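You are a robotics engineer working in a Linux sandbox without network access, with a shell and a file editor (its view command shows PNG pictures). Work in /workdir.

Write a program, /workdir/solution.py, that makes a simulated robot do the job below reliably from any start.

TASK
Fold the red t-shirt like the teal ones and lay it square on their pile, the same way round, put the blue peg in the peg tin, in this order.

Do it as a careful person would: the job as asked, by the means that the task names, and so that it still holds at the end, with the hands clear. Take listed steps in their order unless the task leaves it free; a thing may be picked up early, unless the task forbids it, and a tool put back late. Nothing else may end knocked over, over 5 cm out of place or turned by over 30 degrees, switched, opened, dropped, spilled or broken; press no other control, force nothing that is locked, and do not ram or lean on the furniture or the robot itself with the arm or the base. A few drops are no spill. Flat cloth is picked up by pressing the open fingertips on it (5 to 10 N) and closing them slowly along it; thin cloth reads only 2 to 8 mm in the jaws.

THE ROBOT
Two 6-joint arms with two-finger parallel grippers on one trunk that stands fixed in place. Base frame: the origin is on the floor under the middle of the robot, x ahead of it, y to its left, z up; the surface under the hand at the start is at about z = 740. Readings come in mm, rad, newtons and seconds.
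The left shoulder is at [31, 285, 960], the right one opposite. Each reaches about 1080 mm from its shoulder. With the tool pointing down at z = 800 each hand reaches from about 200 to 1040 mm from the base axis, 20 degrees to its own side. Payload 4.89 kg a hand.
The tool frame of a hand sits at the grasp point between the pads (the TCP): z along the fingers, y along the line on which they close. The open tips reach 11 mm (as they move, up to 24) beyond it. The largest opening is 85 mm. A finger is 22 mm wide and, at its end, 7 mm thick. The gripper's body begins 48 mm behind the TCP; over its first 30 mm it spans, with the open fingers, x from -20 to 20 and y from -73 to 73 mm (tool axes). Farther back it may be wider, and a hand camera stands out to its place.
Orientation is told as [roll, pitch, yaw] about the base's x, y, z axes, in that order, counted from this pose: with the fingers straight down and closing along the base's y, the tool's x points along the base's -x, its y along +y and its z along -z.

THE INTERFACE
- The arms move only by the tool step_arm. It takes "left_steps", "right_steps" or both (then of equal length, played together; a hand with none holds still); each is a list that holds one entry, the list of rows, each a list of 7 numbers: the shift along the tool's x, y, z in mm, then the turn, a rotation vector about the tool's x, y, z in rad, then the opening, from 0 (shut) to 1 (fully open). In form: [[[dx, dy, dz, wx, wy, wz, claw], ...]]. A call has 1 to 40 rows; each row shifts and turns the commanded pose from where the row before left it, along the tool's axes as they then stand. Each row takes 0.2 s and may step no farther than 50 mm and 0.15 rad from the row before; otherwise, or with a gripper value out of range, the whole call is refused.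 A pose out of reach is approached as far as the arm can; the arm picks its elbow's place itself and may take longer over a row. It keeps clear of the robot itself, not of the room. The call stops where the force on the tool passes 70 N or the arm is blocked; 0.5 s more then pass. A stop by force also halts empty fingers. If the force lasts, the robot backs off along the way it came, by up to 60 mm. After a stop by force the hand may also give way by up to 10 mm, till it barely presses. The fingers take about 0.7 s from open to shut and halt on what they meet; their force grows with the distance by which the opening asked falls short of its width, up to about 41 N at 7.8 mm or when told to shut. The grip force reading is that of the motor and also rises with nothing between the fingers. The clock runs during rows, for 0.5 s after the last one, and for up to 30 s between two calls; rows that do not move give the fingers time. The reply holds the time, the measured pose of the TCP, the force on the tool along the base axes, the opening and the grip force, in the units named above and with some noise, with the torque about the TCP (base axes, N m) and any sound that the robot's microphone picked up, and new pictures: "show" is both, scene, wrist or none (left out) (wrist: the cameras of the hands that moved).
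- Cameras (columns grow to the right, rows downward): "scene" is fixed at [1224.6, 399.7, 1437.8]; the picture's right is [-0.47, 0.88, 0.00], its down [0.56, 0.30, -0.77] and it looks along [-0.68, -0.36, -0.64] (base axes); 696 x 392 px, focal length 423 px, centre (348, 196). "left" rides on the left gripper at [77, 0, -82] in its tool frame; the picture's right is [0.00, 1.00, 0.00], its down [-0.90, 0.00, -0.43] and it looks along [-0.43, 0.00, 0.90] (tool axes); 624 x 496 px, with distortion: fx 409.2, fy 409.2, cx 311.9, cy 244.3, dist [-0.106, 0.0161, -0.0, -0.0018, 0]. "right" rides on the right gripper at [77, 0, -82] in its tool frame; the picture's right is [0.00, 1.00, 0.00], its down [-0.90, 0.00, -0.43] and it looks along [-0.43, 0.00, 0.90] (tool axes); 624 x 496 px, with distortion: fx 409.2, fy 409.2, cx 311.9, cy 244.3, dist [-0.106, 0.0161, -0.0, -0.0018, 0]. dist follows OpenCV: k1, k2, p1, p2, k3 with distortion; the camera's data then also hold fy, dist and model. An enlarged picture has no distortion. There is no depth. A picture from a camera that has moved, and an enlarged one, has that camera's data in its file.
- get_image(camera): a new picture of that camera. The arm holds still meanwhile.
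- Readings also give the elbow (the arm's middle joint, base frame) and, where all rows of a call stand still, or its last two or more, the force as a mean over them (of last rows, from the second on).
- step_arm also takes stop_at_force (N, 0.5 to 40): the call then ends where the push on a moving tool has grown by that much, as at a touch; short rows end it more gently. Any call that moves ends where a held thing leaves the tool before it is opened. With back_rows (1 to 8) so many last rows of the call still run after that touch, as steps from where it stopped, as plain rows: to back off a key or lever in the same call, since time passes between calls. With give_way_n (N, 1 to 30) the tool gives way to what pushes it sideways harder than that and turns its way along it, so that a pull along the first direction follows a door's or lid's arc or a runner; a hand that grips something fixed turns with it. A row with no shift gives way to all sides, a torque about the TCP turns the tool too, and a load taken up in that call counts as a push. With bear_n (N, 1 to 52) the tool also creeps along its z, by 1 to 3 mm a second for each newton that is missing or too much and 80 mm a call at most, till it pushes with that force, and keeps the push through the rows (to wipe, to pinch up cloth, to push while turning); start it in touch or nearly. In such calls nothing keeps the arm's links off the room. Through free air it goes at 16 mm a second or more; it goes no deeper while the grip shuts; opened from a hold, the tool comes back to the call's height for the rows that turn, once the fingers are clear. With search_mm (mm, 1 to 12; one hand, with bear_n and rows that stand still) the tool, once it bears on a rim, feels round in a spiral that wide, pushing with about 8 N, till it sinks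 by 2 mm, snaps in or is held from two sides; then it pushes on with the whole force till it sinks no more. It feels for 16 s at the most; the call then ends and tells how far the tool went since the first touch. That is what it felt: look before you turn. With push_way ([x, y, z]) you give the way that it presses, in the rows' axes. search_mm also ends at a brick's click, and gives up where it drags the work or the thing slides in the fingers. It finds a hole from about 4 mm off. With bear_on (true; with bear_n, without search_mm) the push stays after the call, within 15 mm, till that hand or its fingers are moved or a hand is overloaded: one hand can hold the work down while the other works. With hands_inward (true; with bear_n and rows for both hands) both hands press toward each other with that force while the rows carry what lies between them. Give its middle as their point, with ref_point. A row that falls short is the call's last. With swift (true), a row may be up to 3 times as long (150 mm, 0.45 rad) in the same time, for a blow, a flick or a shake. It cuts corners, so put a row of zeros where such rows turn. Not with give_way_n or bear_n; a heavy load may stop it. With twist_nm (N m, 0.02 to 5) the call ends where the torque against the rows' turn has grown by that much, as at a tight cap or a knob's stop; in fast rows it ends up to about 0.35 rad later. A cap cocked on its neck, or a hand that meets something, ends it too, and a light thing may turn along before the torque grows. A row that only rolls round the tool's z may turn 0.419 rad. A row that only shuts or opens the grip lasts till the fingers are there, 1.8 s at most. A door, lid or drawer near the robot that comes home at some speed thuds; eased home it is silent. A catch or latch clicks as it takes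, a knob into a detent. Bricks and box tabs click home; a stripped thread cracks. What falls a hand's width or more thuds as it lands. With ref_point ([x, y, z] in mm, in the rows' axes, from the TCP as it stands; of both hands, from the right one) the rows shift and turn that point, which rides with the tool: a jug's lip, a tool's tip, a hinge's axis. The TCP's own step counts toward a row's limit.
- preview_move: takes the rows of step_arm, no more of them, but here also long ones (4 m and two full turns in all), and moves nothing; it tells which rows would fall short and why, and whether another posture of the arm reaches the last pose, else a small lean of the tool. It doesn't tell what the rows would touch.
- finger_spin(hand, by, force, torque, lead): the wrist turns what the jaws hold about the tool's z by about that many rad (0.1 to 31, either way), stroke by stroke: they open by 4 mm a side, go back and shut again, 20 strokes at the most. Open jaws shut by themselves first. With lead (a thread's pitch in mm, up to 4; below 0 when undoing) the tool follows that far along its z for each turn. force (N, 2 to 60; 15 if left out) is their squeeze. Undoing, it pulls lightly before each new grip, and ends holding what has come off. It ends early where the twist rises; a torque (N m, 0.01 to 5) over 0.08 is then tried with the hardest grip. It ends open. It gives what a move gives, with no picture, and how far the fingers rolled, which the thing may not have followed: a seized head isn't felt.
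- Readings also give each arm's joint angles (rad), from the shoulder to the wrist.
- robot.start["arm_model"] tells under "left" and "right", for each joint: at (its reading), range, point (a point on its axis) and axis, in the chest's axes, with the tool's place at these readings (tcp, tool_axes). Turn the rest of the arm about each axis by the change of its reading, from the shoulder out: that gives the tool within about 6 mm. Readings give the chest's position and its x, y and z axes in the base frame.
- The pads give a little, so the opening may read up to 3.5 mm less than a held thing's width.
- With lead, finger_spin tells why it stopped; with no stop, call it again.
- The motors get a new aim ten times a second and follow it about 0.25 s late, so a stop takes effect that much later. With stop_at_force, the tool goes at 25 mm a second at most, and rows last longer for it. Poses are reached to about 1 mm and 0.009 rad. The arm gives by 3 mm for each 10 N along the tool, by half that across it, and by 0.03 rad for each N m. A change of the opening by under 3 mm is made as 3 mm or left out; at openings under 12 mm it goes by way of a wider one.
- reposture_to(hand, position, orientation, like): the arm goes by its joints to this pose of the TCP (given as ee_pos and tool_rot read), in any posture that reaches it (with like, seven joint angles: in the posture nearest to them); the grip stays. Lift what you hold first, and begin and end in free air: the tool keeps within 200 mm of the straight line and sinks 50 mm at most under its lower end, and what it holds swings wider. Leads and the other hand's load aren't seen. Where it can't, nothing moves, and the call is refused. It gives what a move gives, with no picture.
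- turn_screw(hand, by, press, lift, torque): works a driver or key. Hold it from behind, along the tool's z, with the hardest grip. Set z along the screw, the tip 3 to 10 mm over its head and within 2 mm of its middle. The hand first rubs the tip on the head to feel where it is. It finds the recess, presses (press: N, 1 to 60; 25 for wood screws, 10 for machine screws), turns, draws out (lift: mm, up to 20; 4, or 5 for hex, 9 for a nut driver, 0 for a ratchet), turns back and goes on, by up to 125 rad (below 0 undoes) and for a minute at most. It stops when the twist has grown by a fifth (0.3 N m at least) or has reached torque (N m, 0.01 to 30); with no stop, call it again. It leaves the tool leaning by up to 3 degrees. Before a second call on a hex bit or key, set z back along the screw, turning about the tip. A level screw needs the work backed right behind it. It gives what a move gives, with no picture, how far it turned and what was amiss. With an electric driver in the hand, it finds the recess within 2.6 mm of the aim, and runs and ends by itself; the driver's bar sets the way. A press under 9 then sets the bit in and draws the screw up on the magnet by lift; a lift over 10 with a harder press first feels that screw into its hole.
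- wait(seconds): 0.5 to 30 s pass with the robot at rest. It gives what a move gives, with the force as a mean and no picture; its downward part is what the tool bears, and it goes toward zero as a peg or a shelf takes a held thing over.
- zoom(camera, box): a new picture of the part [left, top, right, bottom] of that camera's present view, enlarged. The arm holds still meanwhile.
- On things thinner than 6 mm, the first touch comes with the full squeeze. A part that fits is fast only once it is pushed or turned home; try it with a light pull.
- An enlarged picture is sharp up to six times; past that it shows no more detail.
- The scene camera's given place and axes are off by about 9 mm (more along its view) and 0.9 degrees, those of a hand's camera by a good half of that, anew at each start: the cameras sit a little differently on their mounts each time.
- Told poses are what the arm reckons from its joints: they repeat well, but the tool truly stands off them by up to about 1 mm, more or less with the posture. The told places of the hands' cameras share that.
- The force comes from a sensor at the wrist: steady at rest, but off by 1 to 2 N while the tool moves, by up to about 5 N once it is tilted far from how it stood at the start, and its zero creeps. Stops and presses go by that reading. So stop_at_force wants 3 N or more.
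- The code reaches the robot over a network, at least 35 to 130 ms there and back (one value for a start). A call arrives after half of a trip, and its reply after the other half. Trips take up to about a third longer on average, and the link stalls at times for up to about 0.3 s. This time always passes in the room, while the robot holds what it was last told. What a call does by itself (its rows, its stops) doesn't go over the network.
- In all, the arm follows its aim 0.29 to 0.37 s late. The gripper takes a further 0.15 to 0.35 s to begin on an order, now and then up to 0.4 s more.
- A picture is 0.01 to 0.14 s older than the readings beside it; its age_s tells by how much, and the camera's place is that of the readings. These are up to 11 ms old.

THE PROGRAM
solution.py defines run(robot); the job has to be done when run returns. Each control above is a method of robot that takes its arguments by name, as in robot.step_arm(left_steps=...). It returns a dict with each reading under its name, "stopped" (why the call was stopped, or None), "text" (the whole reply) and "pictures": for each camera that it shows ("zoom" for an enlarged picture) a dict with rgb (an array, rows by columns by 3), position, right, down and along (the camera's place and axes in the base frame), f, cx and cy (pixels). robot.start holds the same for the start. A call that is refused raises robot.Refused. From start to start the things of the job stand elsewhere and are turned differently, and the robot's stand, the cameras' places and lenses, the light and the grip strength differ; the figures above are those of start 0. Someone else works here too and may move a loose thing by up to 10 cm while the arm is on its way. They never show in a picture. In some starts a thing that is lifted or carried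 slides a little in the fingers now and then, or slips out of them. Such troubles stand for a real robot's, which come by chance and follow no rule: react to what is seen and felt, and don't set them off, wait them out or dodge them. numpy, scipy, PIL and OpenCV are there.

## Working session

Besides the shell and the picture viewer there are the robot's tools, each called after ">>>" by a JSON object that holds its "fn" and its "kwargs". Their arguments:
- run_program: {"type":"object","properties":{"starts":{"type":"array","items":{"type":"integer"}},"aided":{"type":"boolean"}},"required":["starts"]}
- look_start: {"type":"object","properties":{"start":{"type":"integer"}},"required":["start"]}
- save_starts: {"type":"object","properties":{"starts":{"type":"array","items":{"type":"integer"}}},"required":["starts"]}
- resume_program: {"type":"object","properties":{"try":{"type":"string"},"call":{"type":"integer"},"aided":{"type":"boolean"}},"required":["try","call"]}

Start 0 reads:
t: 0.0
left_ee_pos: [594.5, 169.1, 1019.6]
left_tool_rot: [-0.002, 0.002, 0.0]
left_force: [0.0, 0.0, 0.0]
left_wrist_torque: [0.0, 0.0, 0.0]
left_gripper_width: 85.2
left_grip_force: 0.1
left_joint angles: [0.209, 0.236, 0.0, 1.623, 1.857, 1.569, 0.209]
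left_elbow: [156.0, 392.0, 1373.2]
right_ee_pos: [685.7, -321.9, 1039.5]
right_tool_rot: [0.0, 0.0, 0.0]
right_force: [0.0, 0.0, 0.0]
right_wrist_torque: [0.0, 0.0, 0.0]
right_gripper_width: 85.2
right_grip_force: 0.0
right_joint angles: [-0.058, 0.325, 0.0, 1.456, 1.78, 1.571, -0.058]
right_elbow: [195.9, -421.2, 1362.9]
chest position: [0.0, 0.0, 959.9]
chest axes: [[1.0, -0.0002, 0.0], [0.0002, 1.0, 0.0], [0.0, 0.0, 1.0]]
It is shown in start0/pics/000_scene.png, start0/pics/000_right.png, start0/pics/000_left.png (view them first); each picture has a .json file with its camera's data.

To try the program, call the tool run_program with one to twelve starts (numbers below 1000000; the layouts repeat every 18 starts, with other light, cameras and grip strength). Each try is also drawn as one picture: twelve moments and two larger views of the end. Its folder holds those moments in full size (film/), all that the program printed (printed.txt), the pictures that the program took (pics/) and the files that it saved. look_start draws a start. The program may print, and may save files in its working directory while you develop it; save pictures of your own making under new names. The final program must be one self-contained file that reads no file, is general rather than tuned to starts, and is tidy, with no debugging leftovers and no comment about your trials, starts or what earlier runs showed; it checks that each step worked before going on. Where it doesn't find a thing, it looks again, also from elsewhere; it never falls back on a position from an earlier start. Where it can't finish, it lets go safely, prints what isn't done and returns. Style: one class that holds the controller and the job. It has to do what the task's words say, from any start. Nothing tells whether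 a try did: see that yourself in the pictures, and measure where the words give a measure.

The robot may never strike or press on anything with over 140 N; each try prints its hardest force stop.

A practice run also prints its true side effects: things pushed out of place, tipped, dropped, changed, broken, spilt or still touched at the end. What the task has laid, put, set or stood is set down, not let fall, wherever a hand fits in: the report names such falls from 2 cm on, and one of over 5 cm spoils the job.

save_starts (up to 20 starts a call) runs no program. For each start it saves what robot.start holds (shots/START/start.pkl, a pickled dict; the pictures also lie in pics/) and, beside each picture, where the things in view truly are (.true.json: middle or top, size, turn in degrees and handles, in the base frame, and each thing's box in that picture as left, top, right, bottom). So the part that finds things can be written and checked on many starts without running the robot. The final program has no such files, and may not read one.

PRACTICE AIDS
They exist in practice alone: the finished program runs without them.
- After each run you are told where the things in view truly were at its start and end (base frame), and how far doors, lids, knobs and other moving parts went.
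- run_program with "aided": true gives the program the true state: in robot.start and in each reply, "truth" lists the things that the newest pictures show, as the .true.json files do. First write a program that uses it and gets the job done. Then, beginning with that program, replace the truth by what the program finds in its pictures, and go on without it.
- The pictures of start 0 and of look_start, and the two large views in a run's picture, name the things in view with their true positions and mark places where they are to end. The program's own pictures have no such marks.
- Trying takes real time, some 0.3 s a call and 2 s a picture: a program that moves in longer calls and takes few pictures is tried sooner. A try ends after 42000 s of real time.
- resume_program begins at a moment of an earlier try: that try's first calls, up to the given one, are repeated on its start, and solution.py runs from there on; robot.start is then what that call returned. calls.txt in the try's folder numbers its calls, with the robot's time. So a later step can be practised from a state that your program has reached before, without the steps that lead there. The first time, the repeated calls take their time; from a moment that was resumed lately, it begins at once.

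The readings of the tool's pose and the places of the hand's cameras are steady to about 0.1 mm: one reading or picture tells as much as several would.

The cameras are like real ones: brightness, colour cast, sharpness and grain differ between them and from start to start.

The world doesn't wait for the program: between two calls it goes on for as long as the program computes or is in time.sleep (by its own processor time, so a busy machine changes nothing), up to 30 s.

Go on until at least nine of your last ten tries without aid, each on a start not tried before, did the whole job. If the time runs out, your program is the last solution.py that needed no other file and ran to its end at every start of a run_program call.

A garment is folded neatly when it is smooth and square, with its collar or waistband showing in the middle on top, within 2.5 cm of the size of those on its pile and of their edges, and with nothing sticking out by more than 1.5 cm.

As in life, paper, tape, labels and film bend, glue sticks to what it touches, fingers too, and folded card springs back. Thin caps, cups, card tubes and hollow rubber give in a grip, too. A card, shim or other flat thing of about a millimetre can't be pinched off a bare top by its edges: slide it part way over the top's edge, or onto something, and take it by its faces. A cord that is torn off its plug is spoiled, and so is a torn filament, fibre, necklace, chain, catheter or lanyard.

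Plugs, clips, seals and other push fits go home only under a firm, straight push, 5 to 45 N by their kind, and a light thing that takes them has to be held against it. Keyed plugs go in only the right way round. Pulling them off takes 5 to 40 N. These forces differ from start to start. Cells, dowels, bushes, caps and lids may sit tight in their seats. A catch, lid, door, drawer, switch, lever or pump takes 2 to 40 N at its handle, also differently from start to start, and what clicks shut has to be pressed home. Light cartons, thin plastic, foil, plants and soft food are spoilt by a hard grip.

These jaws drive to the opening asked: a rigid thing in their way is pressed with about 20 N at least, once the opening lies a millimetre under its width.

```bash
cd /workdir; ls -laR . | head -50; cat start0/pics/*.json; nproc; free -g; python -V
```

```text
.:
total 16
drwxr-xr-x  4 agent agent 4096 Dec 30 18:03 .
drwxr-xr-x 22 root  root  4096 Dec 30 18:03 ..
drwxr-xr-x  2 agent agent 4096 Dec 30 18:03 pics
drwxr-xr-x  3 agent agent 4096 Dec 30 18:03 start0

./pics:
total 8
drwxr-xr-x 2 agent agent 4096 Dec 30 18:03 .
drwxr-xr-x 4 agent agent 4096 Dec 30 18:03 ..

./start0:
total 12
drwxr-xr-x 3 agent agent 4096 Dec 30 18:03 .
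drwxr-xr-x 4 agent agent 4096 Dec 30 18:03 ..
drwxr-xr-x 2 agent agent 4096 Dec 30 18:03 pics

./start0/pics:
total 1240
drwxr-xr-x 2 agent agent   4096 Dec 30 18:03 .
drwxr-xr-x 3 agent agent   4096 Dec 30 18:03 ..
-rw-r--r-- 1 agent agent    268 Jan  1  1970 000_left.json
-rw-r--r-- 1 agent agent 418220 Jan  1  1970 000_left.png
-rw-r--r-- 1 agent agent    271 Jan  1  1970 000_right.json
-rw-r--r-- 1 agent agent 427753 Jan  1  1970 000_right.png
-rw-r--r-- 1 agent agent    196 Jan  1  1970 000_scene.json
-rw-r--r-- 1 agent agent 394175 Jan  1  1970 000_scene.png
{"position": [517.9, 168.7, 1101.1], "right": [0.0007, 1.0, -0.0022], "down": [0.904, 0.0004, 0.4277], "along": [0.4277, -0.0022, -0.904], "f": 409.2, "cx": 311.9, "cy": 244.3, "fy": 409.2, "dist": [-0.106, 0.0161, -0.0, -0.0018, 0], "model": "radial", "age_s": 0.019}{"position": [608.7, -321.7, 1120.6], "right": [0.0003, 1.0, -0.0013], "down": [0.9027, 0.0002, 0.4303], "along": [0.4303, -0.0013, -0.9027], "f": 409.2, "cx": 311.9, "cy": 244.3, "fy": 409.2, "dist": [-0.106, 0.0161, -0.0, -0.0018, 0], "model": "radial", "age_s": 0.042}{"position": [1224.6, 399.7, 1437.8], "right": [-0.4688, 0.8833, 0.0], "down": [0.561, 0.2978, -0.7724], "along": [-0.6823, -0.3621, -0.6351], "f": 423.3, "cx": 348.0, "cy": 196.0, "age_s": 0.029}2
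               total        used        free      shared  buff/cache   available
Mem:               3           0           3           0           0           3
Swap:              0           0           0
Python 3.13.15
```

View /workdir/start0/pics/000_scene.png

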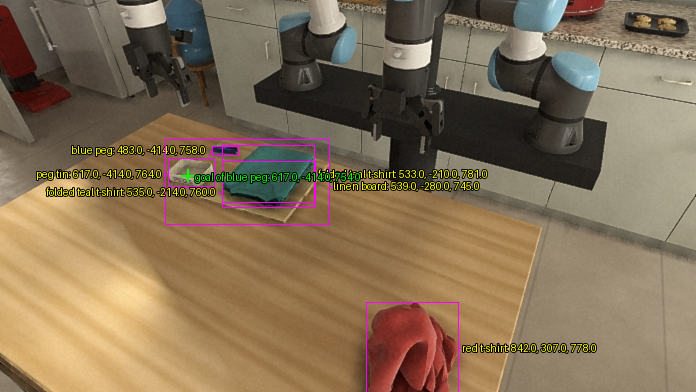

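View /workdir/start0/pics/000_right.png

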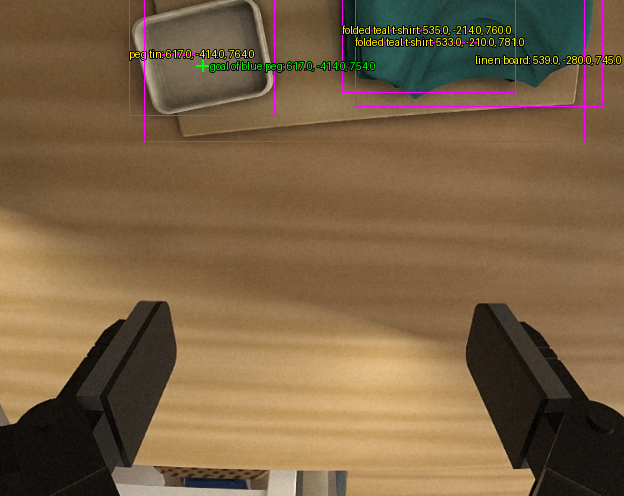

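View /workdir/start0/pics/000_left.png

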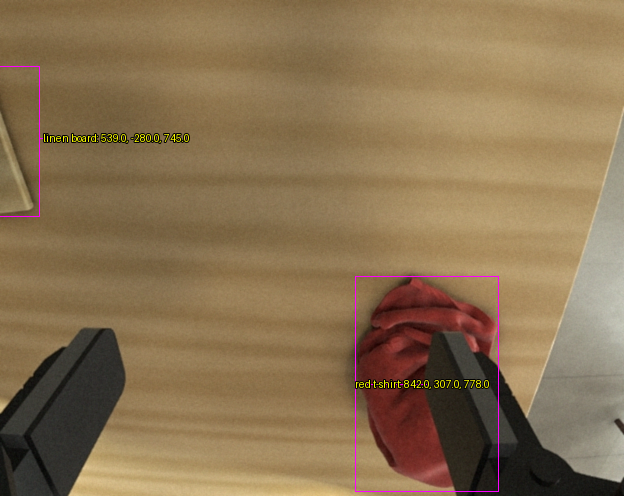

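>>> {"fn": "save_starts", "kwargs": {"starts": [0,1,2,3,4,5,6,7,8,9,10,11,12,13,14,15,16,17]}}

```text
shots/0: start.pkl, pics/000_scene.true.json, pics/000_right.true.json, pics/000_left.true.json
shots/1: start.pkl, pics/000_scene.true.json, pics/000_right.true.json, pics/000_left.true.json
shots/2: start.pkl, pics/000_scene.true.json, pics/000_right.true.json, pics/000_left.true.json
shots/3: start.pkl, pics/000_scene.true.json, pics/000_right.true.json, pics/000_left.true.json
shots/4: start.pkl, pics/000_scene.true.json, pics/000_right.true.json, pics/000_left.true.json
shots/5: start.pkl, pics/000_scene.true.json, pics/000_right.true.json, pics/000_left.true.json
shots/6: start.pkl, pics/000_scene.true.json, pics/000_right.true.json, pics/000_left.true.json
shots/7: start.pkl, pics/000_scene.true.json, pics/000_right.true.json, pics/000_left.true.json
shots/8: start.pkl, pics/000_scene.true.json, pics/000_right.true.json, pics/000_left.true.json
shots/9: start.pkl, pics/000_scene.true.json, pics/000_right.true.json, pics/000_left.true.json
shots/10: start.pkl, pics/000_scene.true.json, pics/000_right.true.json, pics/000_left.true.json
shots/11: start.pkl, pics/000_scene.true.json, pics/000_right.true.json, pics/000_left.true.json
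shots/12: start.pkl, pics/000_scene.true.json, pics/000_right.true.json, pics/000_left.true.json
shots/13: start.pkl, pics/000_scene.true.json, pics/000_right.true.json, pics/000_left.true.json
shots/14: start.pkl, pics/000_scene.true.json, pics/000_right.true.json, pics/000_left.true.json
shots/15: start.pkl, pics/000_scene.true.json, pics/000_right.true.json, pics/000_left.true.json
shots/16: start.pkl, pics/000_scene.true.json, pics/000_right.true.json, pics/000_left.true.json
shots/17: start.pkl, pics/000_scene.true.json, pics/000_right.true.json, pics/000_left.true.json
```

```bash
cd /workdir; ls shots/0 shots/0/pics; cat shots/0/pics/000_scene.true.json; python -c "
import pickle
d=pickle.load(open('shots/0/start.pkl','rb'))
for k,v in d.items():
    if k=='pictures':
        for c,p in v.items(): print(c,{a:(b if a!='rgb' else b.shape) for a,b in p.items()})
    else: print(k,':',v)
"; pip list 2>/dev/null; which gcc g++ cc clang
```

```text
shots/0:
pics
start.pkl

shots/0/pics:
000_left.json
000_left.png
000_left.true.json
000_right.json
000_right.png
000_right.true.json
000_scene.json
000_scene.png
000_scene.true.json
{"time_s": 0.0, "things": [{"name": "red t-shirt", "centre": [842.0, 307.0, 778.0], "corners": [[961.0, 330.0, 746.0], [778.0, 379.0, 746.0], [720.0, 279.0, 747.0], [843.0, 233.0, 749.0]], "top_z": 872.0, "own_corners": [[819.0, 238.0, 741.0], [829.0, 311.0, 741.0], [948.0, 328.0, 741.0], [746.0, 287.0, 741.0]], "lies_open": 0.19, "neck": [876.0, 380.0, 747.0], "box": [366, 302, 458, 392]}, {"name": "blue peg", "centre": [483.0, -414.0, 758.0], "size": [72.0, 18.0, 16.0], "yaw": 110.0, "tilt": 0, "foot_top_z": [750.0, 766.0], "box": [212, 146, 238, 155]}, {"name": "linen tin", "top": [617.0, -414.0, 754.0], "size": [94.0, 69.0], "yaw": 100.0},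 {"name": "peg tin", "centre": [617.0, -414.0, 764.0], "size": [100.0, 75.0, 28.0], "yaw": 100.0, "tilt": 0, "foot_top_z": [750.0, 778.0], "box": [168, 158, 214, 186]}, {"name": "folded teal t-shirt", "centre": [533.0, -210.0, 781.0], "size": [189.0, 229.0, 21.0], "yaw": -83.0, "tilt": 0, "foot_top_z": [771.0, 792.0], "box": [222, 145, 314, 202]}, {"name": "linen board", "centre": [539.0, -280.0, 745.0], "size": [360.0, 260.0, 10.0], "yaw": -84.0, "tilt": 0, "foot_top_z": [740.0, 750.0], "box": [165, 139, 329, 224]}, {"name": "folded teal t-shirt", "centre": [535.0, -214.0, 760.0], "size": [189.0, 229.0, 21.0], "yaw": -86.0, "tilt": 0, "foot_top_z": [748.0, 772.0], "box": [222, 161, 315, 207]}]}stopped : None
text : t: 0.0
left_ee_pos: [594.5, 169.1, 1019.6]
left_tool_rot: [-0.002, 0.002, 0.0]
left_force: [0.0, 0.0, 0.0]
left_wrist_torque: [0.0, 0.0, 0.0]
left_gripper_width: 85.2
left_grip_force: 0.1
left_joint angles: [0.209, 0.236, 0.0, 1.623, 1.857, 1.569, 0.209]
left_elbow: [156.0, 392.0, 1373.2]
right_ee_pos: [685.7, -321.9, 1039.5]
right_tool_rot: [0.0, 0.0, 0.0]
right_force: [0.0, 0.0, 0.0]
right_wrist_torque: [0.0, 0.0, 0.0]
right_gripper_width: 85.2
right_grip_force: 0.0
right_joint angles: [-0.058, 0.325, 0.0, 1.456, 1.78, 1.571, -0.058]
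right_elbow: [195.9, -421.2, 1362.9]
chest position: [0.0, 0.0, 959.9]
chest axes: [[1.0, -0.0002, 0.0], [0.0002, 1.0, 0.0], [0.0, 0.0, 1.0]]
t : 0.0
left_ee_pos : [594.5, 169.1, 1019.6]
left_tool_rot : [-0.002, 0.002, 0.0]
left_force : [0.0, 0.0, 0.0]
left_wrist_torque : [0.0, 0.0, 0.0]
left_gripper_width : 85.2
left_grip_force : 0.1
left_joint angles : [0.209, 0.236, 0.0, 1.623, 1.857, 1.569, 0.209]
left_elbow : [156.0, 392.0, 1373.2]
right_ee_pos : [685.7, -321.9, 1039.5]
right_tool_rot : [0.0, 0.0, 0.0]
right_force : [0.0, 0.0, 0.0]
right_wrist_torque : [0.0, 0.0, 0.0]
right_gripper_width : 85.2
right_grip_force : 0.0
right_joint angles : [-0.058, 0.325, 0.0, 1.456, 1.78, 1.571, -0.058]
right_elbow : [195.9, -421.2, 1362.9]
chest position : [0.0, 0.0, 959.9]
chest axes : [[1.0, -0.0002, 0.0], [0.0002, 1.0, 0.0], [0.0, 0.0, 1.0]]
scene {'position': array([1224.6,  399.7, 1437.8]), 'right': array([-0.4688,  0.8833,  0.    ]), 'down': array([ 0.561 ,  0.2978, -0.7724]), 'along': array([-0.6823, -0.3621, -0.6351]), 'f': 423.3, 'cx': 348.0, 'cy': 196.0, 'age_s': 0.029, 'rgb': (392, 696, 3)}
right {'position': array([ 608.7, -321.7, 1120.6]), 'right': array([ 3.0e-04,  1.0e+00, -1.3e-03]), 'down': array([9.027e-01, 2.000e-04, 4.303e-01]), 'along': array([ 0.4303, -0.0013, -0.9027]), 'f': 409.2, 'cx': 311.9, 'cy': 244.3, 'fy': 409.2, 'dist': array([-0.106 ,  0.0161, -0.    , -0.0018,  0.    ]), 'model': 'radial', 'age_s': 0.042, 'rgb': (496, 624, 3)}
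left {'position': array([ 517.9,  168.7, 1101.1]), 'right': array([ 7.0e-04,  1.0e+00, -2.2e-03]), 'down': array([9.040e-01, 4.000e-04, 4.277e-01]), 'along': array([ 0.4277, -0.0022, -0.904 ]), 'f': 409.2, 'cx': 311.9, 'cy': 244.3, 'fy': 409.2, 'dist': array([-0.106 ,  0.0161, -0.    , -0.0018,  0.    ]), 'model': 'radial', 'age_s': 0.019, 'rgb': (496, 624, 3)}
arm_model : {'left': {'at': [0.20874, 0.23632, 0.0, 1.62281, 1.8572, 1.56888, 0.20874], 'range': [[-2.96706, 2.96706], [-1.65806, 1.95477], [0.0, 0.0], [0.03491, 2.86234], [-1.15192, 4.76475], [-2.96706, 2.96706], [-3.05433, 3.05433]], 'point': [[60.0, 420.0, 0.0], [31.4, 285.0, 0.0], [31.4, 285.0, 0.0], [155.9, 392.5, 413.2], [523.6, 314.6, 301.7], [497.2, 190.4, 301.7], [594.8, 169.5, 201.5]], 'axis': [[0.0, 0.0, -1.0], [0.2073, 0.9783, 0.0], [0.0, 0.0, 0.0], [0.2073, 0.9783, 0.0], [-0.2073, -0.9783, 0.0], [0.9783, -0.2073, -0.002], [0.0023, 0.0014, 1.0]], 'slides': [False, False, False, False, False, False, False], 'tcp': [594.5, 169.3, 59.5], 'tool_axes': [[-1.0, 0.0, 0.0023], [-0.0001, 1.0, -0.0014], [-0.0023, -0.0014, -1.0]]}, 'right': {'at': [-0.05725, 0.32498, 0.0, 1.45473, 1.78024, 1.57132, -0.05742], 'range': [[-2.96706, 2.96706], [-1.65806, 1.95477], [0.0, 0.0], [0.03491, 2.86234], [-1.15192, 4.76475], [-2.96706, 2.96706], [-3.05433, 3.05433]], 'point': [[60.0, -420.0, 0.0], [67.9, -282.2, 0.0], [67.9, -282.2, 0.0], [195.9, -420.8, 402.7], [578.7, -442.7, 321.4], [586.0, -315.9, 321.4], [685.9, -321.7, 221.5]], 'axis': [[0.0, 0.0, 1.0], [0.0571, 0.9984, 0.0], [0.0, 0.0, 0.0], [0.0571, 0.9984, 0.0], [-0.0571, -0.9984, 0.0], [-0.9984, 0.0571, -0.0005], [0.0005, -0.0005, -1.0]], 'slides': [False, False, False, False, False, False, False], 'tcp': [686.0, -321.7, 79.4], 'tool_axes': [[-1.0, -0.0002, -0.0005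], [-0.0002, 1.0, -0.0005], [0.0005, -0.0005, -1.0]]}}which: no gcc in (/usr/local/sbin:/usr/local/bin:/usr/sbin:/usr/bin:/sbin:/bin)
which: no g++ in (/usr/local/sbin:/usr/local/bin:/usr/sbin:/usr/bin:/sbin:/bin)
which: no cc in (/usr/local/sbin:/usr/local/bin:/usr/sbin:/usr/bin:/sbin:/bin)
which: no clang in (/usr/local/sbin:/usr/local/bin:/usr/sbin:/usr/bin:/sbin:/bin)
```

```bash
cd /workdir; mkdir -p v; cat > mont.py <<'E'
import sys,cv2,numpy as np
def mont(ims,cols,out,scale=1.0,labels=None):
    ims=[cv2.imread(i) if isinstance(i,str) else i for i in ims]
    ims=[cv2.resize(i,None,fx=scale,fy=scale,interpolation=cv2.INTER_AREA) if scale!=1 else i.copy() for i in ims]
    h=max(i.shape[0] for i in ims);w=max(i.shape[1] for i in ims)
    rows=(len(ims)+cols-1)//cols
    M=np.zeros((rows*h,cols*w,3),np.uint8)
    for k,i in enumerate(ims):
        if labels: cv2.putText(i,str(labels[k]),(5,20),0,0.6,(0,255,255),2)
        M[k//cols*h:k//cols*h+i.shape[0],k%cols*w:k%cols*w+i.shape[1]]=i
    cv2.imwrite(out,M)
if __name__=='__main__':
    import os
    mont(sys.argv[4:],int(sys.argv[2]),sys.argv[1],float(sys.argv[3]),[os.path.basename(a)[:-4] for a in sys.argv[4:]])
E
python -c "
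from mont import *
import pickle
ims=[pickle.load(open(f'shots/{i}/start.pkl','rb'))['pictures']['scene']['rgb'][:,:,::-1].copy() for i in range(18)]
mont(ims[:9],3,'v/a.png',0.9,list(range(9)));mont(ims[9:],3,'v/b.png',0.9,list(range(9,18)))"
```

```text
(no output)
```

View /workdir/v/a.png

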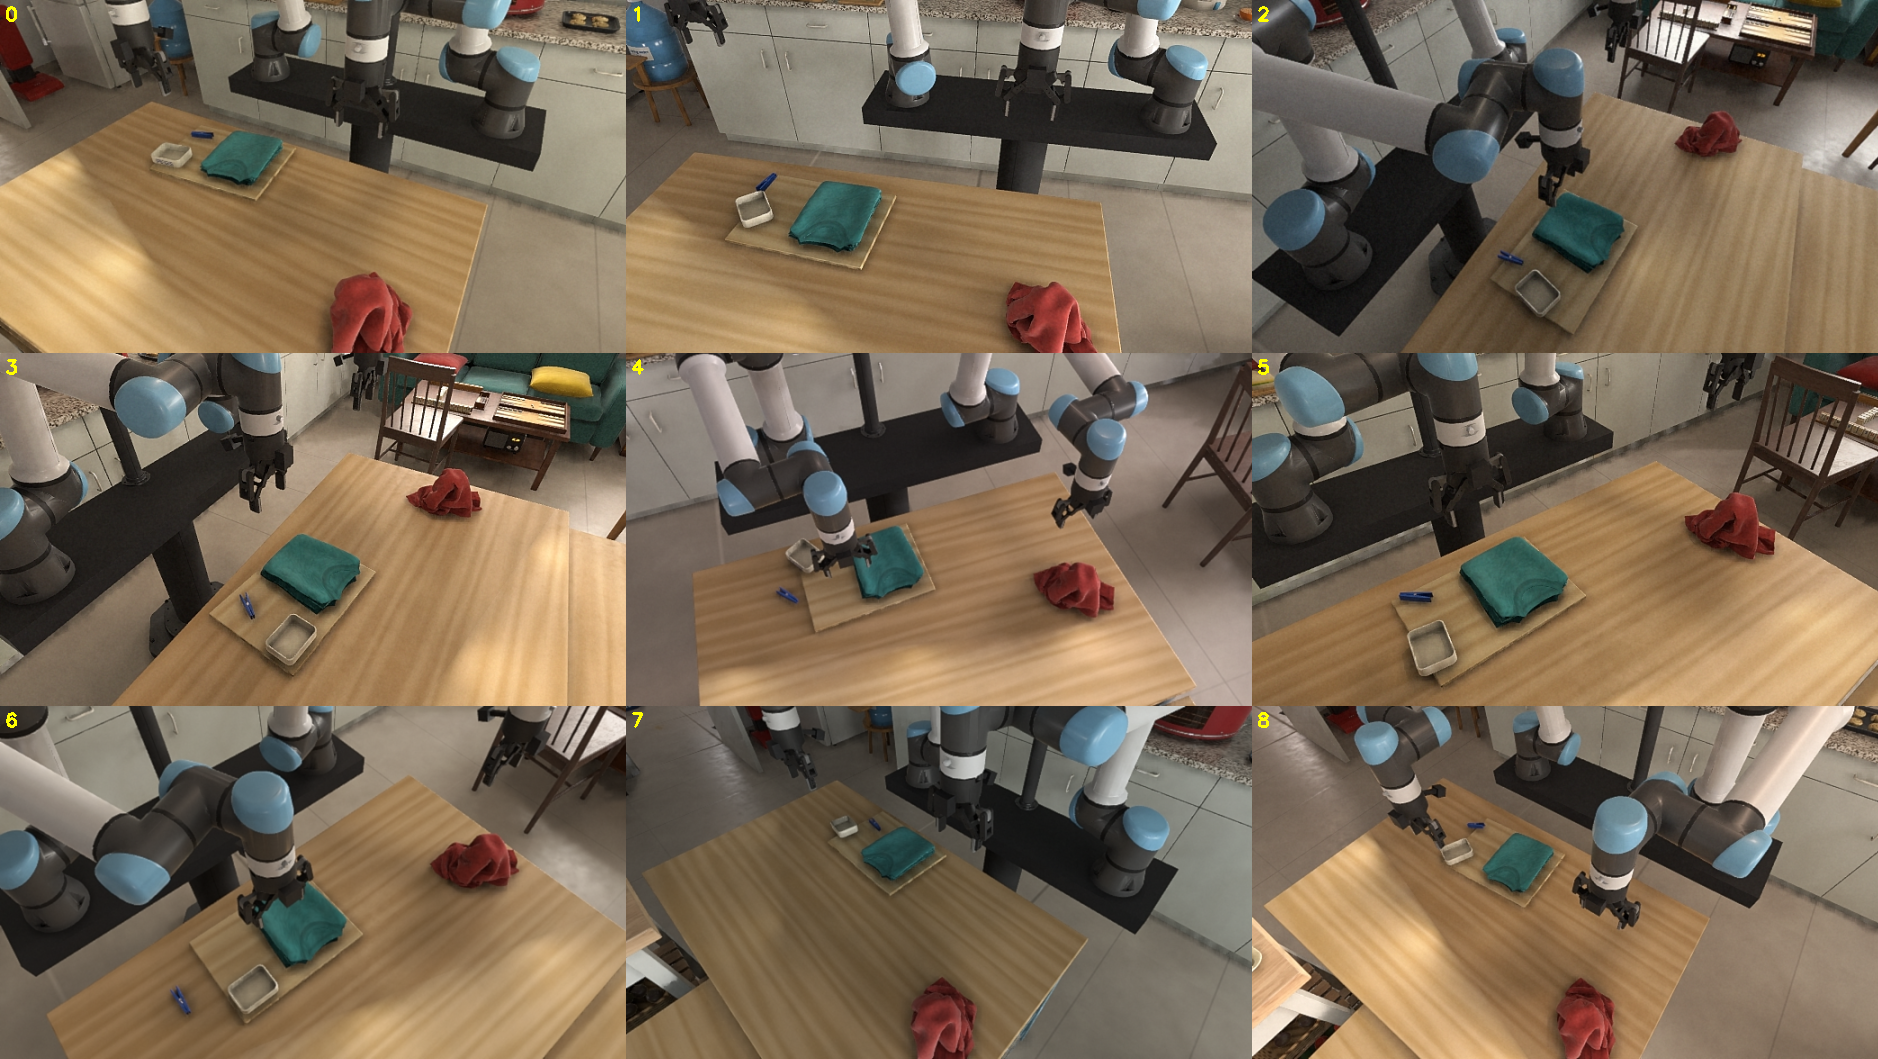

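View /workdir/v/b.png

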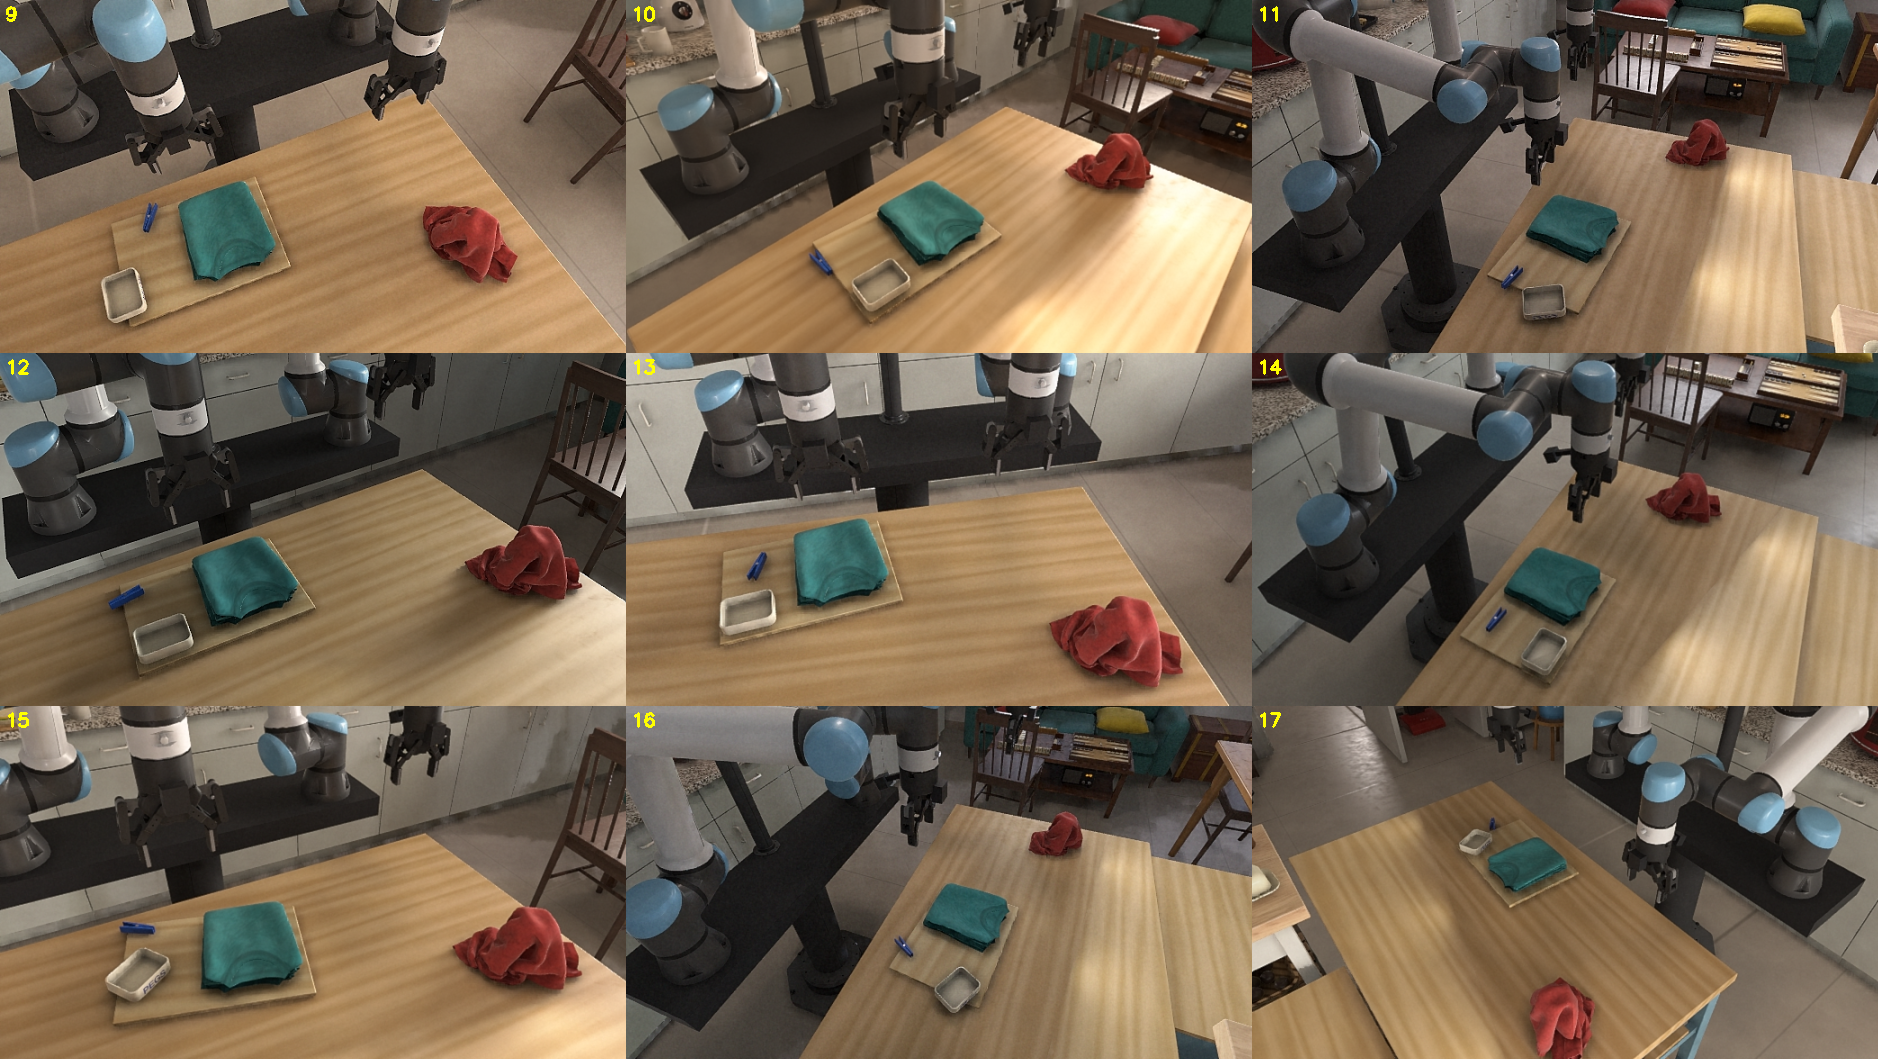

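```bash
cd /workdir; python -c "
import json,pickle,numpy as np
for i in range(18):
    d=pickle.load(open(f'shots/{i}/start.pkl','rb'))
    T=json.load(open(f'shots/{i}/pics/000_scene.true.json'))['things']
    print('---',i,d['left_ee_pos'],d['right_ee_pos'],d['chest position'],d['pictures']['scene']['position'],d['pictures']['scene']['f'],d['pictures']['left']['f'],d['pictures']['left']['rgb'].shape)
    for t in T:
        if t['name']=='red t-shirt': print('  R',t['centre'],'own',t['own_corners'],'neck',t['neck'],t['top_z'],t['lies_open'])
        elif t['name']!='linen tin': print('  ',t['name'],t['centre'],t['size'],t['yaw'],end=';')
    print()
"; python -c "
import numpy,scipy,cv2,PIL;print(numpy.__version__,scipy.__version__,cv2.__version__,PIL.__version__)"; python - <<'E'
import pkgutil
print(sorted(m.name for m in pkgutil.iter_modules() if 'site-packages' in str(getattr(m.module_finder,'path',''))))
E
```

```text
--- 0 [594.5, 169.1, 1019.6] [685.7, -321.9, 1039.5] [0.0, 0.0, 959.9] [1224.6  399.7 1437.8] 423.3 409.2 (496, 624, 3)
  R [842.0, 307.0, 778.0] own [[819.0, 238.0, 741.0], [829.0, 311.0, 741.0], [948.0, 328.0, 741.0], [746.0, 287.0, 741.0]] neck [876.0, 380.0, 747.0] 872.0 0.19
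   blue peg [483.0, -414.0, 758.0] [72.0, 18.0, 16.0] 110.0;   peg tin [617.0, -414.0, 764.0] [100.0, 75.0, 28.0] 100.0;   folded teal t-shirt [533.0, -210.0, 781.0] [189.0, 229.0, 21.0] -83.0;   linen board [539.0, -280.0, 745.0] [360.0, 260.0, 10.0] -84.0;   folded teal t-shirt [535.0, -214.0, 760.0] [189.0, 229.0, 21.0] -86.0;
--- 1 [560.1, -23.4, 1081.7] [400.7, -861.8, 1106.0] [0.1, 0.1, 960.0] [1362.9  -60.3 1563.4] 491.0 409.2 (496, 624, 3)
  R [843.0, 62.0, 778.0] own [[847.0, -11.0, 741.0], [830.0, 62.0, 741.0], [936.0, 119.0, 741.0], [761.0, 10.0, 741.0]] neck [850.0, 142.0, 747.0] 872.0 0.19
   blue peg [524.0, -719.0, 748.0] [72.0, 18.0, 16.0] -11.0;
--- 2 [472.6, 376.5, 1084.7] [546.9, -122.6, 1051.2] [-0.0, -0.2, 960.1] [ 765.  -541.9 1619.9] 393.0 409.2 (496, 624, 3)
  R [810.0, 512.0, 778.0] own [[809.0, 439.0, 741.0], [796.0, 512.0, 741.0], [904.0, 565.0, 741.0], [725.0, 464.0, 741.0]] neck [820.0, 592.0, 747.0] 872.0 0.18
   blue peg [429.0, -199.0, 758.0] [72.0, 18.0, 16.0] -175.0;   folded teal t-shirt [562.0, -36.0, 781.0] [189.0, 229.0, 21.0] -95.0;   folded teal t-shirt [560.0, -49.0, 760.0] [189.0, 229.0, 21.0] -97.0;   linen board [554.0, -106.0, 745.0] [360.0, 260.0, 10.0] -96.0;   peg tin [543.0, -253.0, 764.0] [100.0, 75.0, 28.0] -18.0;
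--- 3 [554.9, 355.4, 1067.4] [546.6, -124.4, 1034.9] [0.1, -0.1, 960.2] [ 910.5 -623.7 1485. ] 400.5 409.2 (496, 624, 3)
  R [844.0, 446.0, 778.0] own [[822.0, 377.0, 741.0], [831.0, 450.0, 741.0], [950.0, 468.0, 741.0], [748.0, 426.0, 741.0]] neck [878.0, 519.0, 747.0] 872.0 0.19
   blue peg [525.0, -219.0, 758.0] [72.0, 18.0, 16.0] 145.0;   folded teal t-shirt [614.0, -49.0, 781.0] [189.0, 229.0, 21.0] -96.0;   folded teal t-shirt [612.0, -62.0, 760.0] [189.0, 229.0, 21.0] -99.0;   linen board [604.0, -118.0, 745.0] [360.0, 260.0, 10.0] -98.0;   peg tin [667.0, -249.0, 764.0] [100.0, 75.0, 28.0] -98.0;
--- 4 [651.0, 364.4, 1027.6] [596.3, -211.9, 1025.2] [0.1, 0.1, 960.0] [1232.9 -192.5 1992.9] 538.5 409.2 (496, 624, 3)
  R [716.0, 388.0, 778.0] own [[732.0, 316.0, 741.0], [703.0, 384.0, 741.0], [798.0, 459.0, 741.0], [644.0, 322.0, 741.0]] neck [710.0, 467.0, 747.0] 872.0 0.18
   blue peg [452.0, -405.0, 748.0] [72.0, 18.0, 16.0] -141.0;   folded teal t-shirt [452.0, -105.0, 781.0] [189.0, 229.0, 21.0] -86.0;   linen board [454.0, -175.0, 745.0] [360.0, 260.0, 10.0] -88.0;   folded teal t-shirt [454.0, -112.0, 760.0] [189.0, 229.0, 21.0] -89.0;   peg tin [344.0, -330.0, 764.0] [100.0, 75.0, 28.0] 32.0;
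--- 5 [606.5, 466.4, 1092.0] [543.4, -138.1, 1019.5] [0.0, -0.1, 960.1] [1140.4 -370.5 1493.8] 466.0 409.2 (496, 624, 3)
  R [706.0, 485.0, 778.0] own [[688.0, 414.0, 741.0], [693.0, 488.0, 741.0], [810.0, 513.0, 741.0], [612.0, 459.0, 741.0]] neck [735.0, 560.0, 747.0] 872.0 0.18
   blue peg [427.0, -268.0, 758.0] [72.0, 18.0, 16.0] 51.0;   folded teal t-shirt [522.0, -65.0, 781.0] [189.0, 229.0, 21.0] -87.0;   folded teal t-shirt [522.0, -72.0, 760.0] [189.0, 229.0, 21.0] -90.0;   linen board [522.0, -135.0, 745.0] [360.0, 260.0, 10.0] -89.0;   peg tin [578.0, -292.0, 764.0] [100.0, 75.0, 28.0] -8.0;
--- 6 [612.6, 498.4, 1086.0] [555.5, -73.2, 1058.0] [0.1, -0.1, 959.9] [ 901.9 -267.4 1743.8] 484.7 409.2 (496, 624, 3)
  R [651.0, 518.0, 778.0] own [[669.0, 446.0, 741.0], [639.0, 514.0, 741.0], [731.0, 591.0, 741.0], [580.0, 450.0, 741.0]] neck [642.0, 597.0, 747.0] 872.0 0.18
   blue peg [451.0, -310.0, 748.0] [72.0, 18.0, 16.0] 177.0;   folded teal t-shirt [470.0, 27.0, 781.0] [189.0, 229.0, 21.0] -90.0;   peg tin [543.0, -167.0, 764.0] [100.0, 75.0, 28.0] -92.0;   folded teal t-shirt [468.0, 18.0, 760.0] [189.0, 229.0, 21.0] -93.0;   linen board [467.0, -43.0, 745.0] [360.0, 260.0, 10.0] -92.0;
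--- 7 [535.1, 167.2, 1118.5] [600.0, -340.0, 1064.9] [-0.2, -0.0, 960.2] [ 940.9  492.  1557.5] 369.9 409.2 (496, 624, 3)
  R [743.0, 320.0, 778.0] own [[757.0, 248.0, 741.0], [730.0, 317.0, 741.0], [826.0, 389.0, 741.0], [669.0, 256.0, 741.0]] neck [738.0, 399.0, 747.0] 872.0 0.19
   blue peg [372.0, -373.0, 758.0] [72.0, 18.0, 16.0] -101.0;   peg tin [462.0, -443.0, 763.0] [100.0, 75.0, 28.0] -103.0;   folded teal t-shirt [428.0, -181.0, 781.0] [189.0, 229.0, 21.0] -91.0;   linen board [425.0, -251.0, 745.0] [360.0, 260.0, 10.0] -92.0;   folded teal t-shirt [427.0, -191.0, 760.0] [189.0, 229.0, 21.0] -93.0;
--- 8 [605.5, 229.7, 1036.0] [662.7, -275.7, 1015.7] [-0.1, 0.0, 959.9] [ 929.4  357.9 1655. ] 355.1 409.2 (496, 624, 3)
  R [767.0, 304.0, 778.0] own [[777.0, 231.0, 741.0], [754.0, 302.0, 741.0], [855.0, 367.0, 741.0], [689.0, 245.0, 741.0]] neck [768.0, 384.0, 747.0] 872.0 0.19
   blue peg [411.0, -429.0, 757.0] [72.0, 18.0, 16.0] 109.0;   peg tin [548.0, -386.0, 764.0] [100.0, 75.0, 28.0] -25.0;   folded teal t-shirt [464.0, -168.0, 781.0] [189.0, 229.0, 21.0] -85.0;   linen board [468.0, -238.0, 745.0] [360.0, 260.0, 10.0] -86.0;   folded teal t-shirt [466.0, -174.0, 760.0] [189.0, 229.0, 21.0] -87.0;
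--- 9 [586.2, 212.4, 1090.1] [530.4, -181.3, 1088.5] [0.0, 0.1, 959.9] [1032.9 -181.  1722.4] 509.9 409.2 (496, 624, 3)
  R [776.0, 338.0, 778.0] own [[755.0, 268.0, 741.0], [763.0, 342.0, 741.0], [881.0, 362.0, 741.0], [681.0, 316.0, 741.0]] neck [808.0, 412.0, 747.0] 872.0 0.19
   blue peg [406.0, -308.0, 758.0] [72.0, 18.0, 16.0] 151.0;   folded teal t-shirt [522.0, -155.0, 781.0] [189.0, 229.0, 21.0] -92.0;   folded teal t-shirt [520.0, -166.0, 760.0] [189.0, 229.0, 21.0] -95.0;   linen board [517.0, -225.0, 745.0] [360.0, 260.0, 10.0] -93.0;   peg tin [571.0, -403.0, 764.0] [100.0, 75.0, 28.0] 179.0;
--- 10 [557.1, 226.3, 1068.0] [620.0, -220.0, 1061.5] [0.2, -0.1, 960.0] [1021.8 -608.6 1423. ] 426.9 409.2 (496, 624, 3)
  R [779.0, 367.0, 778.0] own [[787.0, 295.0, 741.0], [766.0, 366.0, 741.0], [868.0, 429.0, 741.0], [700.0, 311.0, 741.0]] neck [782.0, 448.0, 747.0] 872.0 0.18
   blue peg [460.0, -380.0, 748.0] [72.0, 18.0, 16.0] 177.0;   folded teal t-shirt [557.0, -132.0, 781.0] [189.0, 229.0, 21.0] -97.0;   folded teal t-shirt [554.0, -146.0, 760.0] [189.0, 229.0, 21.0] -99.0;   peg tin [608.0, -333.0, 764.0] [100.0, 75.0, 28.0] -98.0;   linen board [546.0, -201.0, 745.0] [360.0, 260.0, 10.0] -98.0;
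--- 11 [510.7, 231.6, 1070.7] [573.3, -246.7, 1047.9] [0.0, -0.0, 960.3] [  883.6 -1073.7  1687. ] 538.5 409.2 (496, 624, 3)
  R [906.0, 404.0, 778.0] own [[908.0, 331.0, 741.0], [892.0, 404.0, 741.0], [998.0, 460.0, 741.0], [823.0, 353.0, 741.0]] neck [913.0, 484.0, 747.0] 872.0 0.19
   blue peg [517.0, -337.0, 758.0] [72.0, 18.0, 16.0] 76.0;   folded teal t-shirt [616.0, -116.0, 781.0] [189.0, 229.0, 21.0] -97.0;   linen board [605.0, -185.0, 745.0] [360.0, 260.0, 10.0] -99.0;   folded teal t-shirt [614.0, -130.0, 760.0] [189.0, 229.0, 21.0] -100.0;   peg tin [622.0, -387.0, 762.0] [100.0, 75.0, 28.0] 23.0;
--- 12 [507.0, 238.7, 1092.5] [526.7, -191.7, 1021.0] [0.1, -0.1, 960.0] [1173.3 -328.6 1467.6] 512.0 409.2 (496, 624, 3)
  R [752.0, 435.0, 778.0] own [[765.0, 362.0, 741.0], [739.0, 432.0, 741.0], [836.0, 503.0, 741.0], [677.0, 372.0, 741.0]] neck [748.0, 514.0, 747.0] 872.0 0.19
   blue peg [378.0, -349.0, 758.0] [72.0, 18.0, 16.0] 104.0;   folded teal t-shirt [468.0, -115.0, 781.0] [189.0, 229.0, 21.0] -92.0;   folded teal t-shirt [466.0, -126.0, 760.0] [189.0, 229.0, 21.0] -95.0;   linen board [462.0, -185.0, 745.0] [360.0, 260.0, 10.0] -94.0;   peg tin [534.0, -312.0, 764.0] [100.0, 75.0, 28.0] -94.0;
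--- 13 [533.2, 174.5, 1024.8] [534.1, -170.0, 1023.9] [-0.2, 0.1, 960.1] [1186.4  -86.5 1514.6] 525.6 409.2 (496, 624, 3)
  R [757.0, 315.0, 778.0] own [[786.0, 247.0, 741.0], [745.0, 309.0, 741.0], [823.0, 400.0, 741.0], [698.0, 237.0, 741.0]] neck [735.0, 392.0, 747.0] 872.0 0.19
   blue peg [424.0, -362.0, 758.0] [72.0, 18.0, 16.0] -18.0;   folded teal t-shirt [455.0, -186.0, 781.0] [189.0, 229.0, 21.0] -82.0;   folded teal t-shirt [457.0, -189.0, 760.0] [189.0, 229.0, 21.0] -85.0;   linen board [462.0, -255.0, 745.0] [360.0, 260.0, 10.0] -84.0;   peg tin [555.0, -368.0, 764.0] [100.0, 75.0, 28.0] -84.0;
--- 14 [549.4, 243.5, 1085.9] [632.1, -213.9, 1103.5] [-0.1, 0.1, 960.1] [ 917.  -944.5 1777. ] 532.5 409.2 (496, 624, 3)
  R [766.0, 305.0, 778.0] own [[739.0, 237.0, 741.0], [753.0, 310.0, 741.0], [873.0, 320.0, 741.0], [669.0, 291.0, 741.0]] neck [804.0, 376.0, 747.0] 872.0 0.19
   blue peg [458.0, -348.0, 758.0] [72.0, 18.0, 16.0] 86.0;   folded teal t-shirt [546.0, -183.0, 781.0] [189.0, 229.0, 21.0] -93.0;   folded teal t-shirt [544.0, -194.0, 760.0] [189.0, 229.0, 21.0] -95.0;   linen board [540.0, -253.0, 745.0] [360.0, 260.0, 10.0] -94.0;   peg tin [611.0, -380.0, 764.0] [100.0, 75.0, 28.0] -94.0;
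--- 15 [491.0, 395.9, 1025.7] [620.9, -126.1, 1061.9] [0.0, -0.0, 960.0] [1235.6 -214.4 1435.4] 524.0 409.2 (496, 624, 3)
  R [813.0, 454.0, 778.0] own [[833.0, 383.0, 741.0], [801.0, 450.0, 741.0], [891.0, 529.0, 741.0], [744.0, 384.0, 741.0]] neck [802.0, 533.0, 747.0] 872.0 0.19
   blue peg [394.0, -206.0, 758.0] [72.0, 18.0, 16.0] -125.0;   folded teal t-shirt [557.0, -16.0, 781.0] [189.0, 229.0, 21.0] -104.0;   folded teal t-shirt [553.0, -25.0, 760.0] [189.0, 229.0, 21.0] -107.0;   linen board [537.0, -83.0, 745.0] [360.0, 260.0, 10.0] -106.0;   peg tin [533.0, -228.0, 764.0] [100.0, 75.0, 28.0] 126.0;
--- 16 [648.5, 434.0, 1103.7] [553.3, -92.7, 1107.5] [0.1, -0.1, 960.0] [ 788.3 -629.3 1546. ] 364.4 409.2 (496, 624, 3)
  R [873.0, 470.0, 778.0] own [[887.0, 398.0, 741.0], [860.0, 467.0, 741.0], [956.0, 539.0, 741.0], [799.0, 406.0, 741.0]] neck [868.0, 550.0, 747.0] 872.0 0.19
   blue peg [525.0, -181.0, 758.0] [72.0, 18.0, 16.0] 150.0;   folded teal t-shirt [663.0, -12.0, 781.0] [189.0, 229.0, 21.0] -94.0;   folded teal t-shirt [661.0, -25.0, 760.0] [189.0, 229.0, 21.0] -97.0;   linen board [655.0, -82.0, 745.0] [360.0, 260.0, 10.0] -95.0;   peg tin [704.0, -252.0, 764.0] [100.0, 75.0, 28.0] 63.0;
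--- 17 [605.7, 308.9, 1016.9] [585.5, -277.9, 1096.1] [-0.0, -0.1, 960.0] [1229.2  805.8 1760.9] 520.0 409.2 (496, 624, 3)
  R [876.0, 334.0, 778.0] own [[902.0, 265.0, 741.0], [864.0, 329.0, 741.0], [946.0, 416.0, 741.0], [814.0, 258.0, 741.0]] neck [858.0, 411.0, 747.0] 872.0 0.19
   blue peg [585.0, -441.0, 753.0] [72.0, 18.0, 16.0] 56.0;   folded teal t-shirt [629.0, -165.0, 781.0] [189.0, 229.0, 21.0] -91.0;   folded teal t-shirt [627.0, -176.0, 760.0] [189.0, 229.0, 21.0] -94.0;   linen board [625.0, -235.0, 745.0] [360.0, 260.0, 10.0] -93.0;   peg tin [692.0, -372.0, 764.0] [100.0, 75.0, 28.0] -155.0;
2.3.5 1.16.1 4.12.0 12.3.0
['OpenGL', 'PIL', 'absl', 'etils', 'fsspec', 'glfw', 'importlib_resources', 'mujoco', 'numpy', 'scipy', 'typing_extensions', 'zipp']
```

```bash
cd /workdir; mkdir -p dev; cat > dev/base.py <<'E'
import time, pickle
import numpy as np, cv2
from scipy.spatial.transform import Rotation as Rot
R0=np.diag([-1.,1,-1])
def rot(yaw=0,pitch=0,roll=0):
    return Rot.from_euler('xyz',[roll,pitch,yaw]).as_matrix()@R0
class B:
    def __init__(s,robot):
        s.r=robot; s.last=robot.start; s.n=0
        s.claw={h:min(1,s.last[h+'_gripper_width']/85) for h in('left','right')}
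        for h in s.claw:
            if s.claw[h]<0.2: s.claw[h]=0
    def pose(s,h):
        return np.array(s.last[h+'_ee_pos'],float),Rot.from_euler('xyz',s.last[h+'_tool_rot']).as_matrix()@R0
    def rows(s,h,way):
        p,R=s.pose(h); out=[]
        for q,Q,c in way:
            out.append([*map(float,R.T@(q-p)),*map(float,Rot.from_matrix(R.T@Q).as_rotvec()),float(c)])
            p,R=q,Q
        return out
    def play(s,ways,**kw):
        n=len(next(iter(ways.values())))
        for i in range(0,n,40):
            a={h+'_steps':[s.rows(h,w[i:i+40])] for h,w in ways.items()}
            t=time.time()
            s.last=s.r.step_arm(**a,**kw)
            for h,w in ways.items(): s.claw[h]=w[i:i+40][-1][2]
            s.log(time.time()-t,ways)
            if s.last['stopped']: break
        return s.last
    def log(s,dt,hs=('left','right')):
        L=s.last
        print(f"[t={L['t']:.1f} real {dt:.1f}]",*[f"{h} {L[h+'_ee_pos']} rot {L[h+'_tool_rot']} F {L[h+'_force']} w {L[h+'_gripper_width']} g {L[h+'_grip_force']};" for h in hs],L['stopped'] or '',flush=True)
    def go(s,step=40,ang=0.13,hold=0,**kw):
        """left=[(pos,R,claw),...] legs"""
        legs={h:kw.pop(h) for h in('left','right') if h in kw}
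        legs={h:(l if isinstance(l,list) else [l]) for h,l in legs.items()}
        cur={h:(*s.pose(h),s.claw[h]) for h in legs}; ways={h:[] for h in legs}
        for k in range(max(map(len,legs.values()))):
            n=1;tg={}
            for h,l in legs.items():
                g=tuple(l[min(k,len(l)-1)])+(None,None)
                p,R,c=cur[h]
                q=p if g[0] is None else np.array(g[0],float); Q=R if g[1] is None else g[1]; d=c if g[2] is None else g[2]
                w=Rot.from_matrix(R.T@Q).as_rotvec()
                n=max(n,int(np.ceil(np.linalg.norm(q-p)/step)),int(np.ceil(np.linalg.norm(w)/ang)))
                tg[h]=(q,Q,d,w)
            for h in legs:
                p,R,c=cur[h];q,Q,d,w=tg[h]
                for i in range(1,n+1):
                    ways[h].append((p+(q-p)*i/n,R@Rot.from_rotvec(w*i/n).as_matrix(),d))
                cur[h]=(q,Q,d)
        for h in legs: ways[h]+= [ways[h][-1]]*hold
        return s.play(ways,**kw)
    def grip(s,n=1,**kw):
        hs={h:kw.pop(h) for h in('left','right') if h in kw}
        ways={}
        for h,c in hs.items():
            p,R=s.pose(h); ways[h]=[(p,R,s.claw[h]+(c-s.claw[h])*(i+1)/n) for i in range(n)]
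        return s.play(ways,**kw)
    def pic(s,cam,name=None):
        t=time.time()
        r=s.r.get_image(camera=cam); p=r['pictures'][cam]
        s.truth=r.get('truth')
        print('pic',cam,name,f'{time.time()-t:.1f}s',[x for x in (s.truth or []) if 'red' in x['name']] if isinstance(s.truth,list) else s.truth)
        if name: pickle.dump((p,s.truth),open(name+'.pkl','wb'))
        return p
    def zoom(s,cam,box,name=None):
        r=s.r.zoom(camera=cam,box=[int(b) for b in box]); p=r['pictures']['zoom']
        if name: pickle.dump((p,r.get('truth')),open(name+'.pkl','wb'))
        return p
E
cat > dev/e1.py <<'E'
def run(robot):
    b=B(robot)
    print(robot.start.get('truth'))
    b.go(left=([800,300,1130],rot(0,0.44)),right=([530,-230,1080],rot(0,0.44)))
    b.pic('left','a'); b.pic('right','b')
    p=b.zoom('right',[200,100,450,350],'c'); print({k:v for k,v in p.items() if k!='rgb'},p['rgb'].shape)
    print(b.last['text'])
    b.go(left=([850,307,900],rot(0),0.7))
    b.go(left=([850,307,835],rot(0)),step=20)
    b.grip(left=0,n=5)
    b.pic('scene')
    b.go(left=([700,200,1250],),right=([600,-350,1100],rot(0)))
    b.pic('scene'); b.pic('left')
    t=time.time(); b.last=robot.wait(seconds=3); b.log(time.time()-t); print(b.last['text'])
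    b.pic('scene')
E
cat dev/base.py dev/e1.py > solution.py
```

```text
(no output)
```

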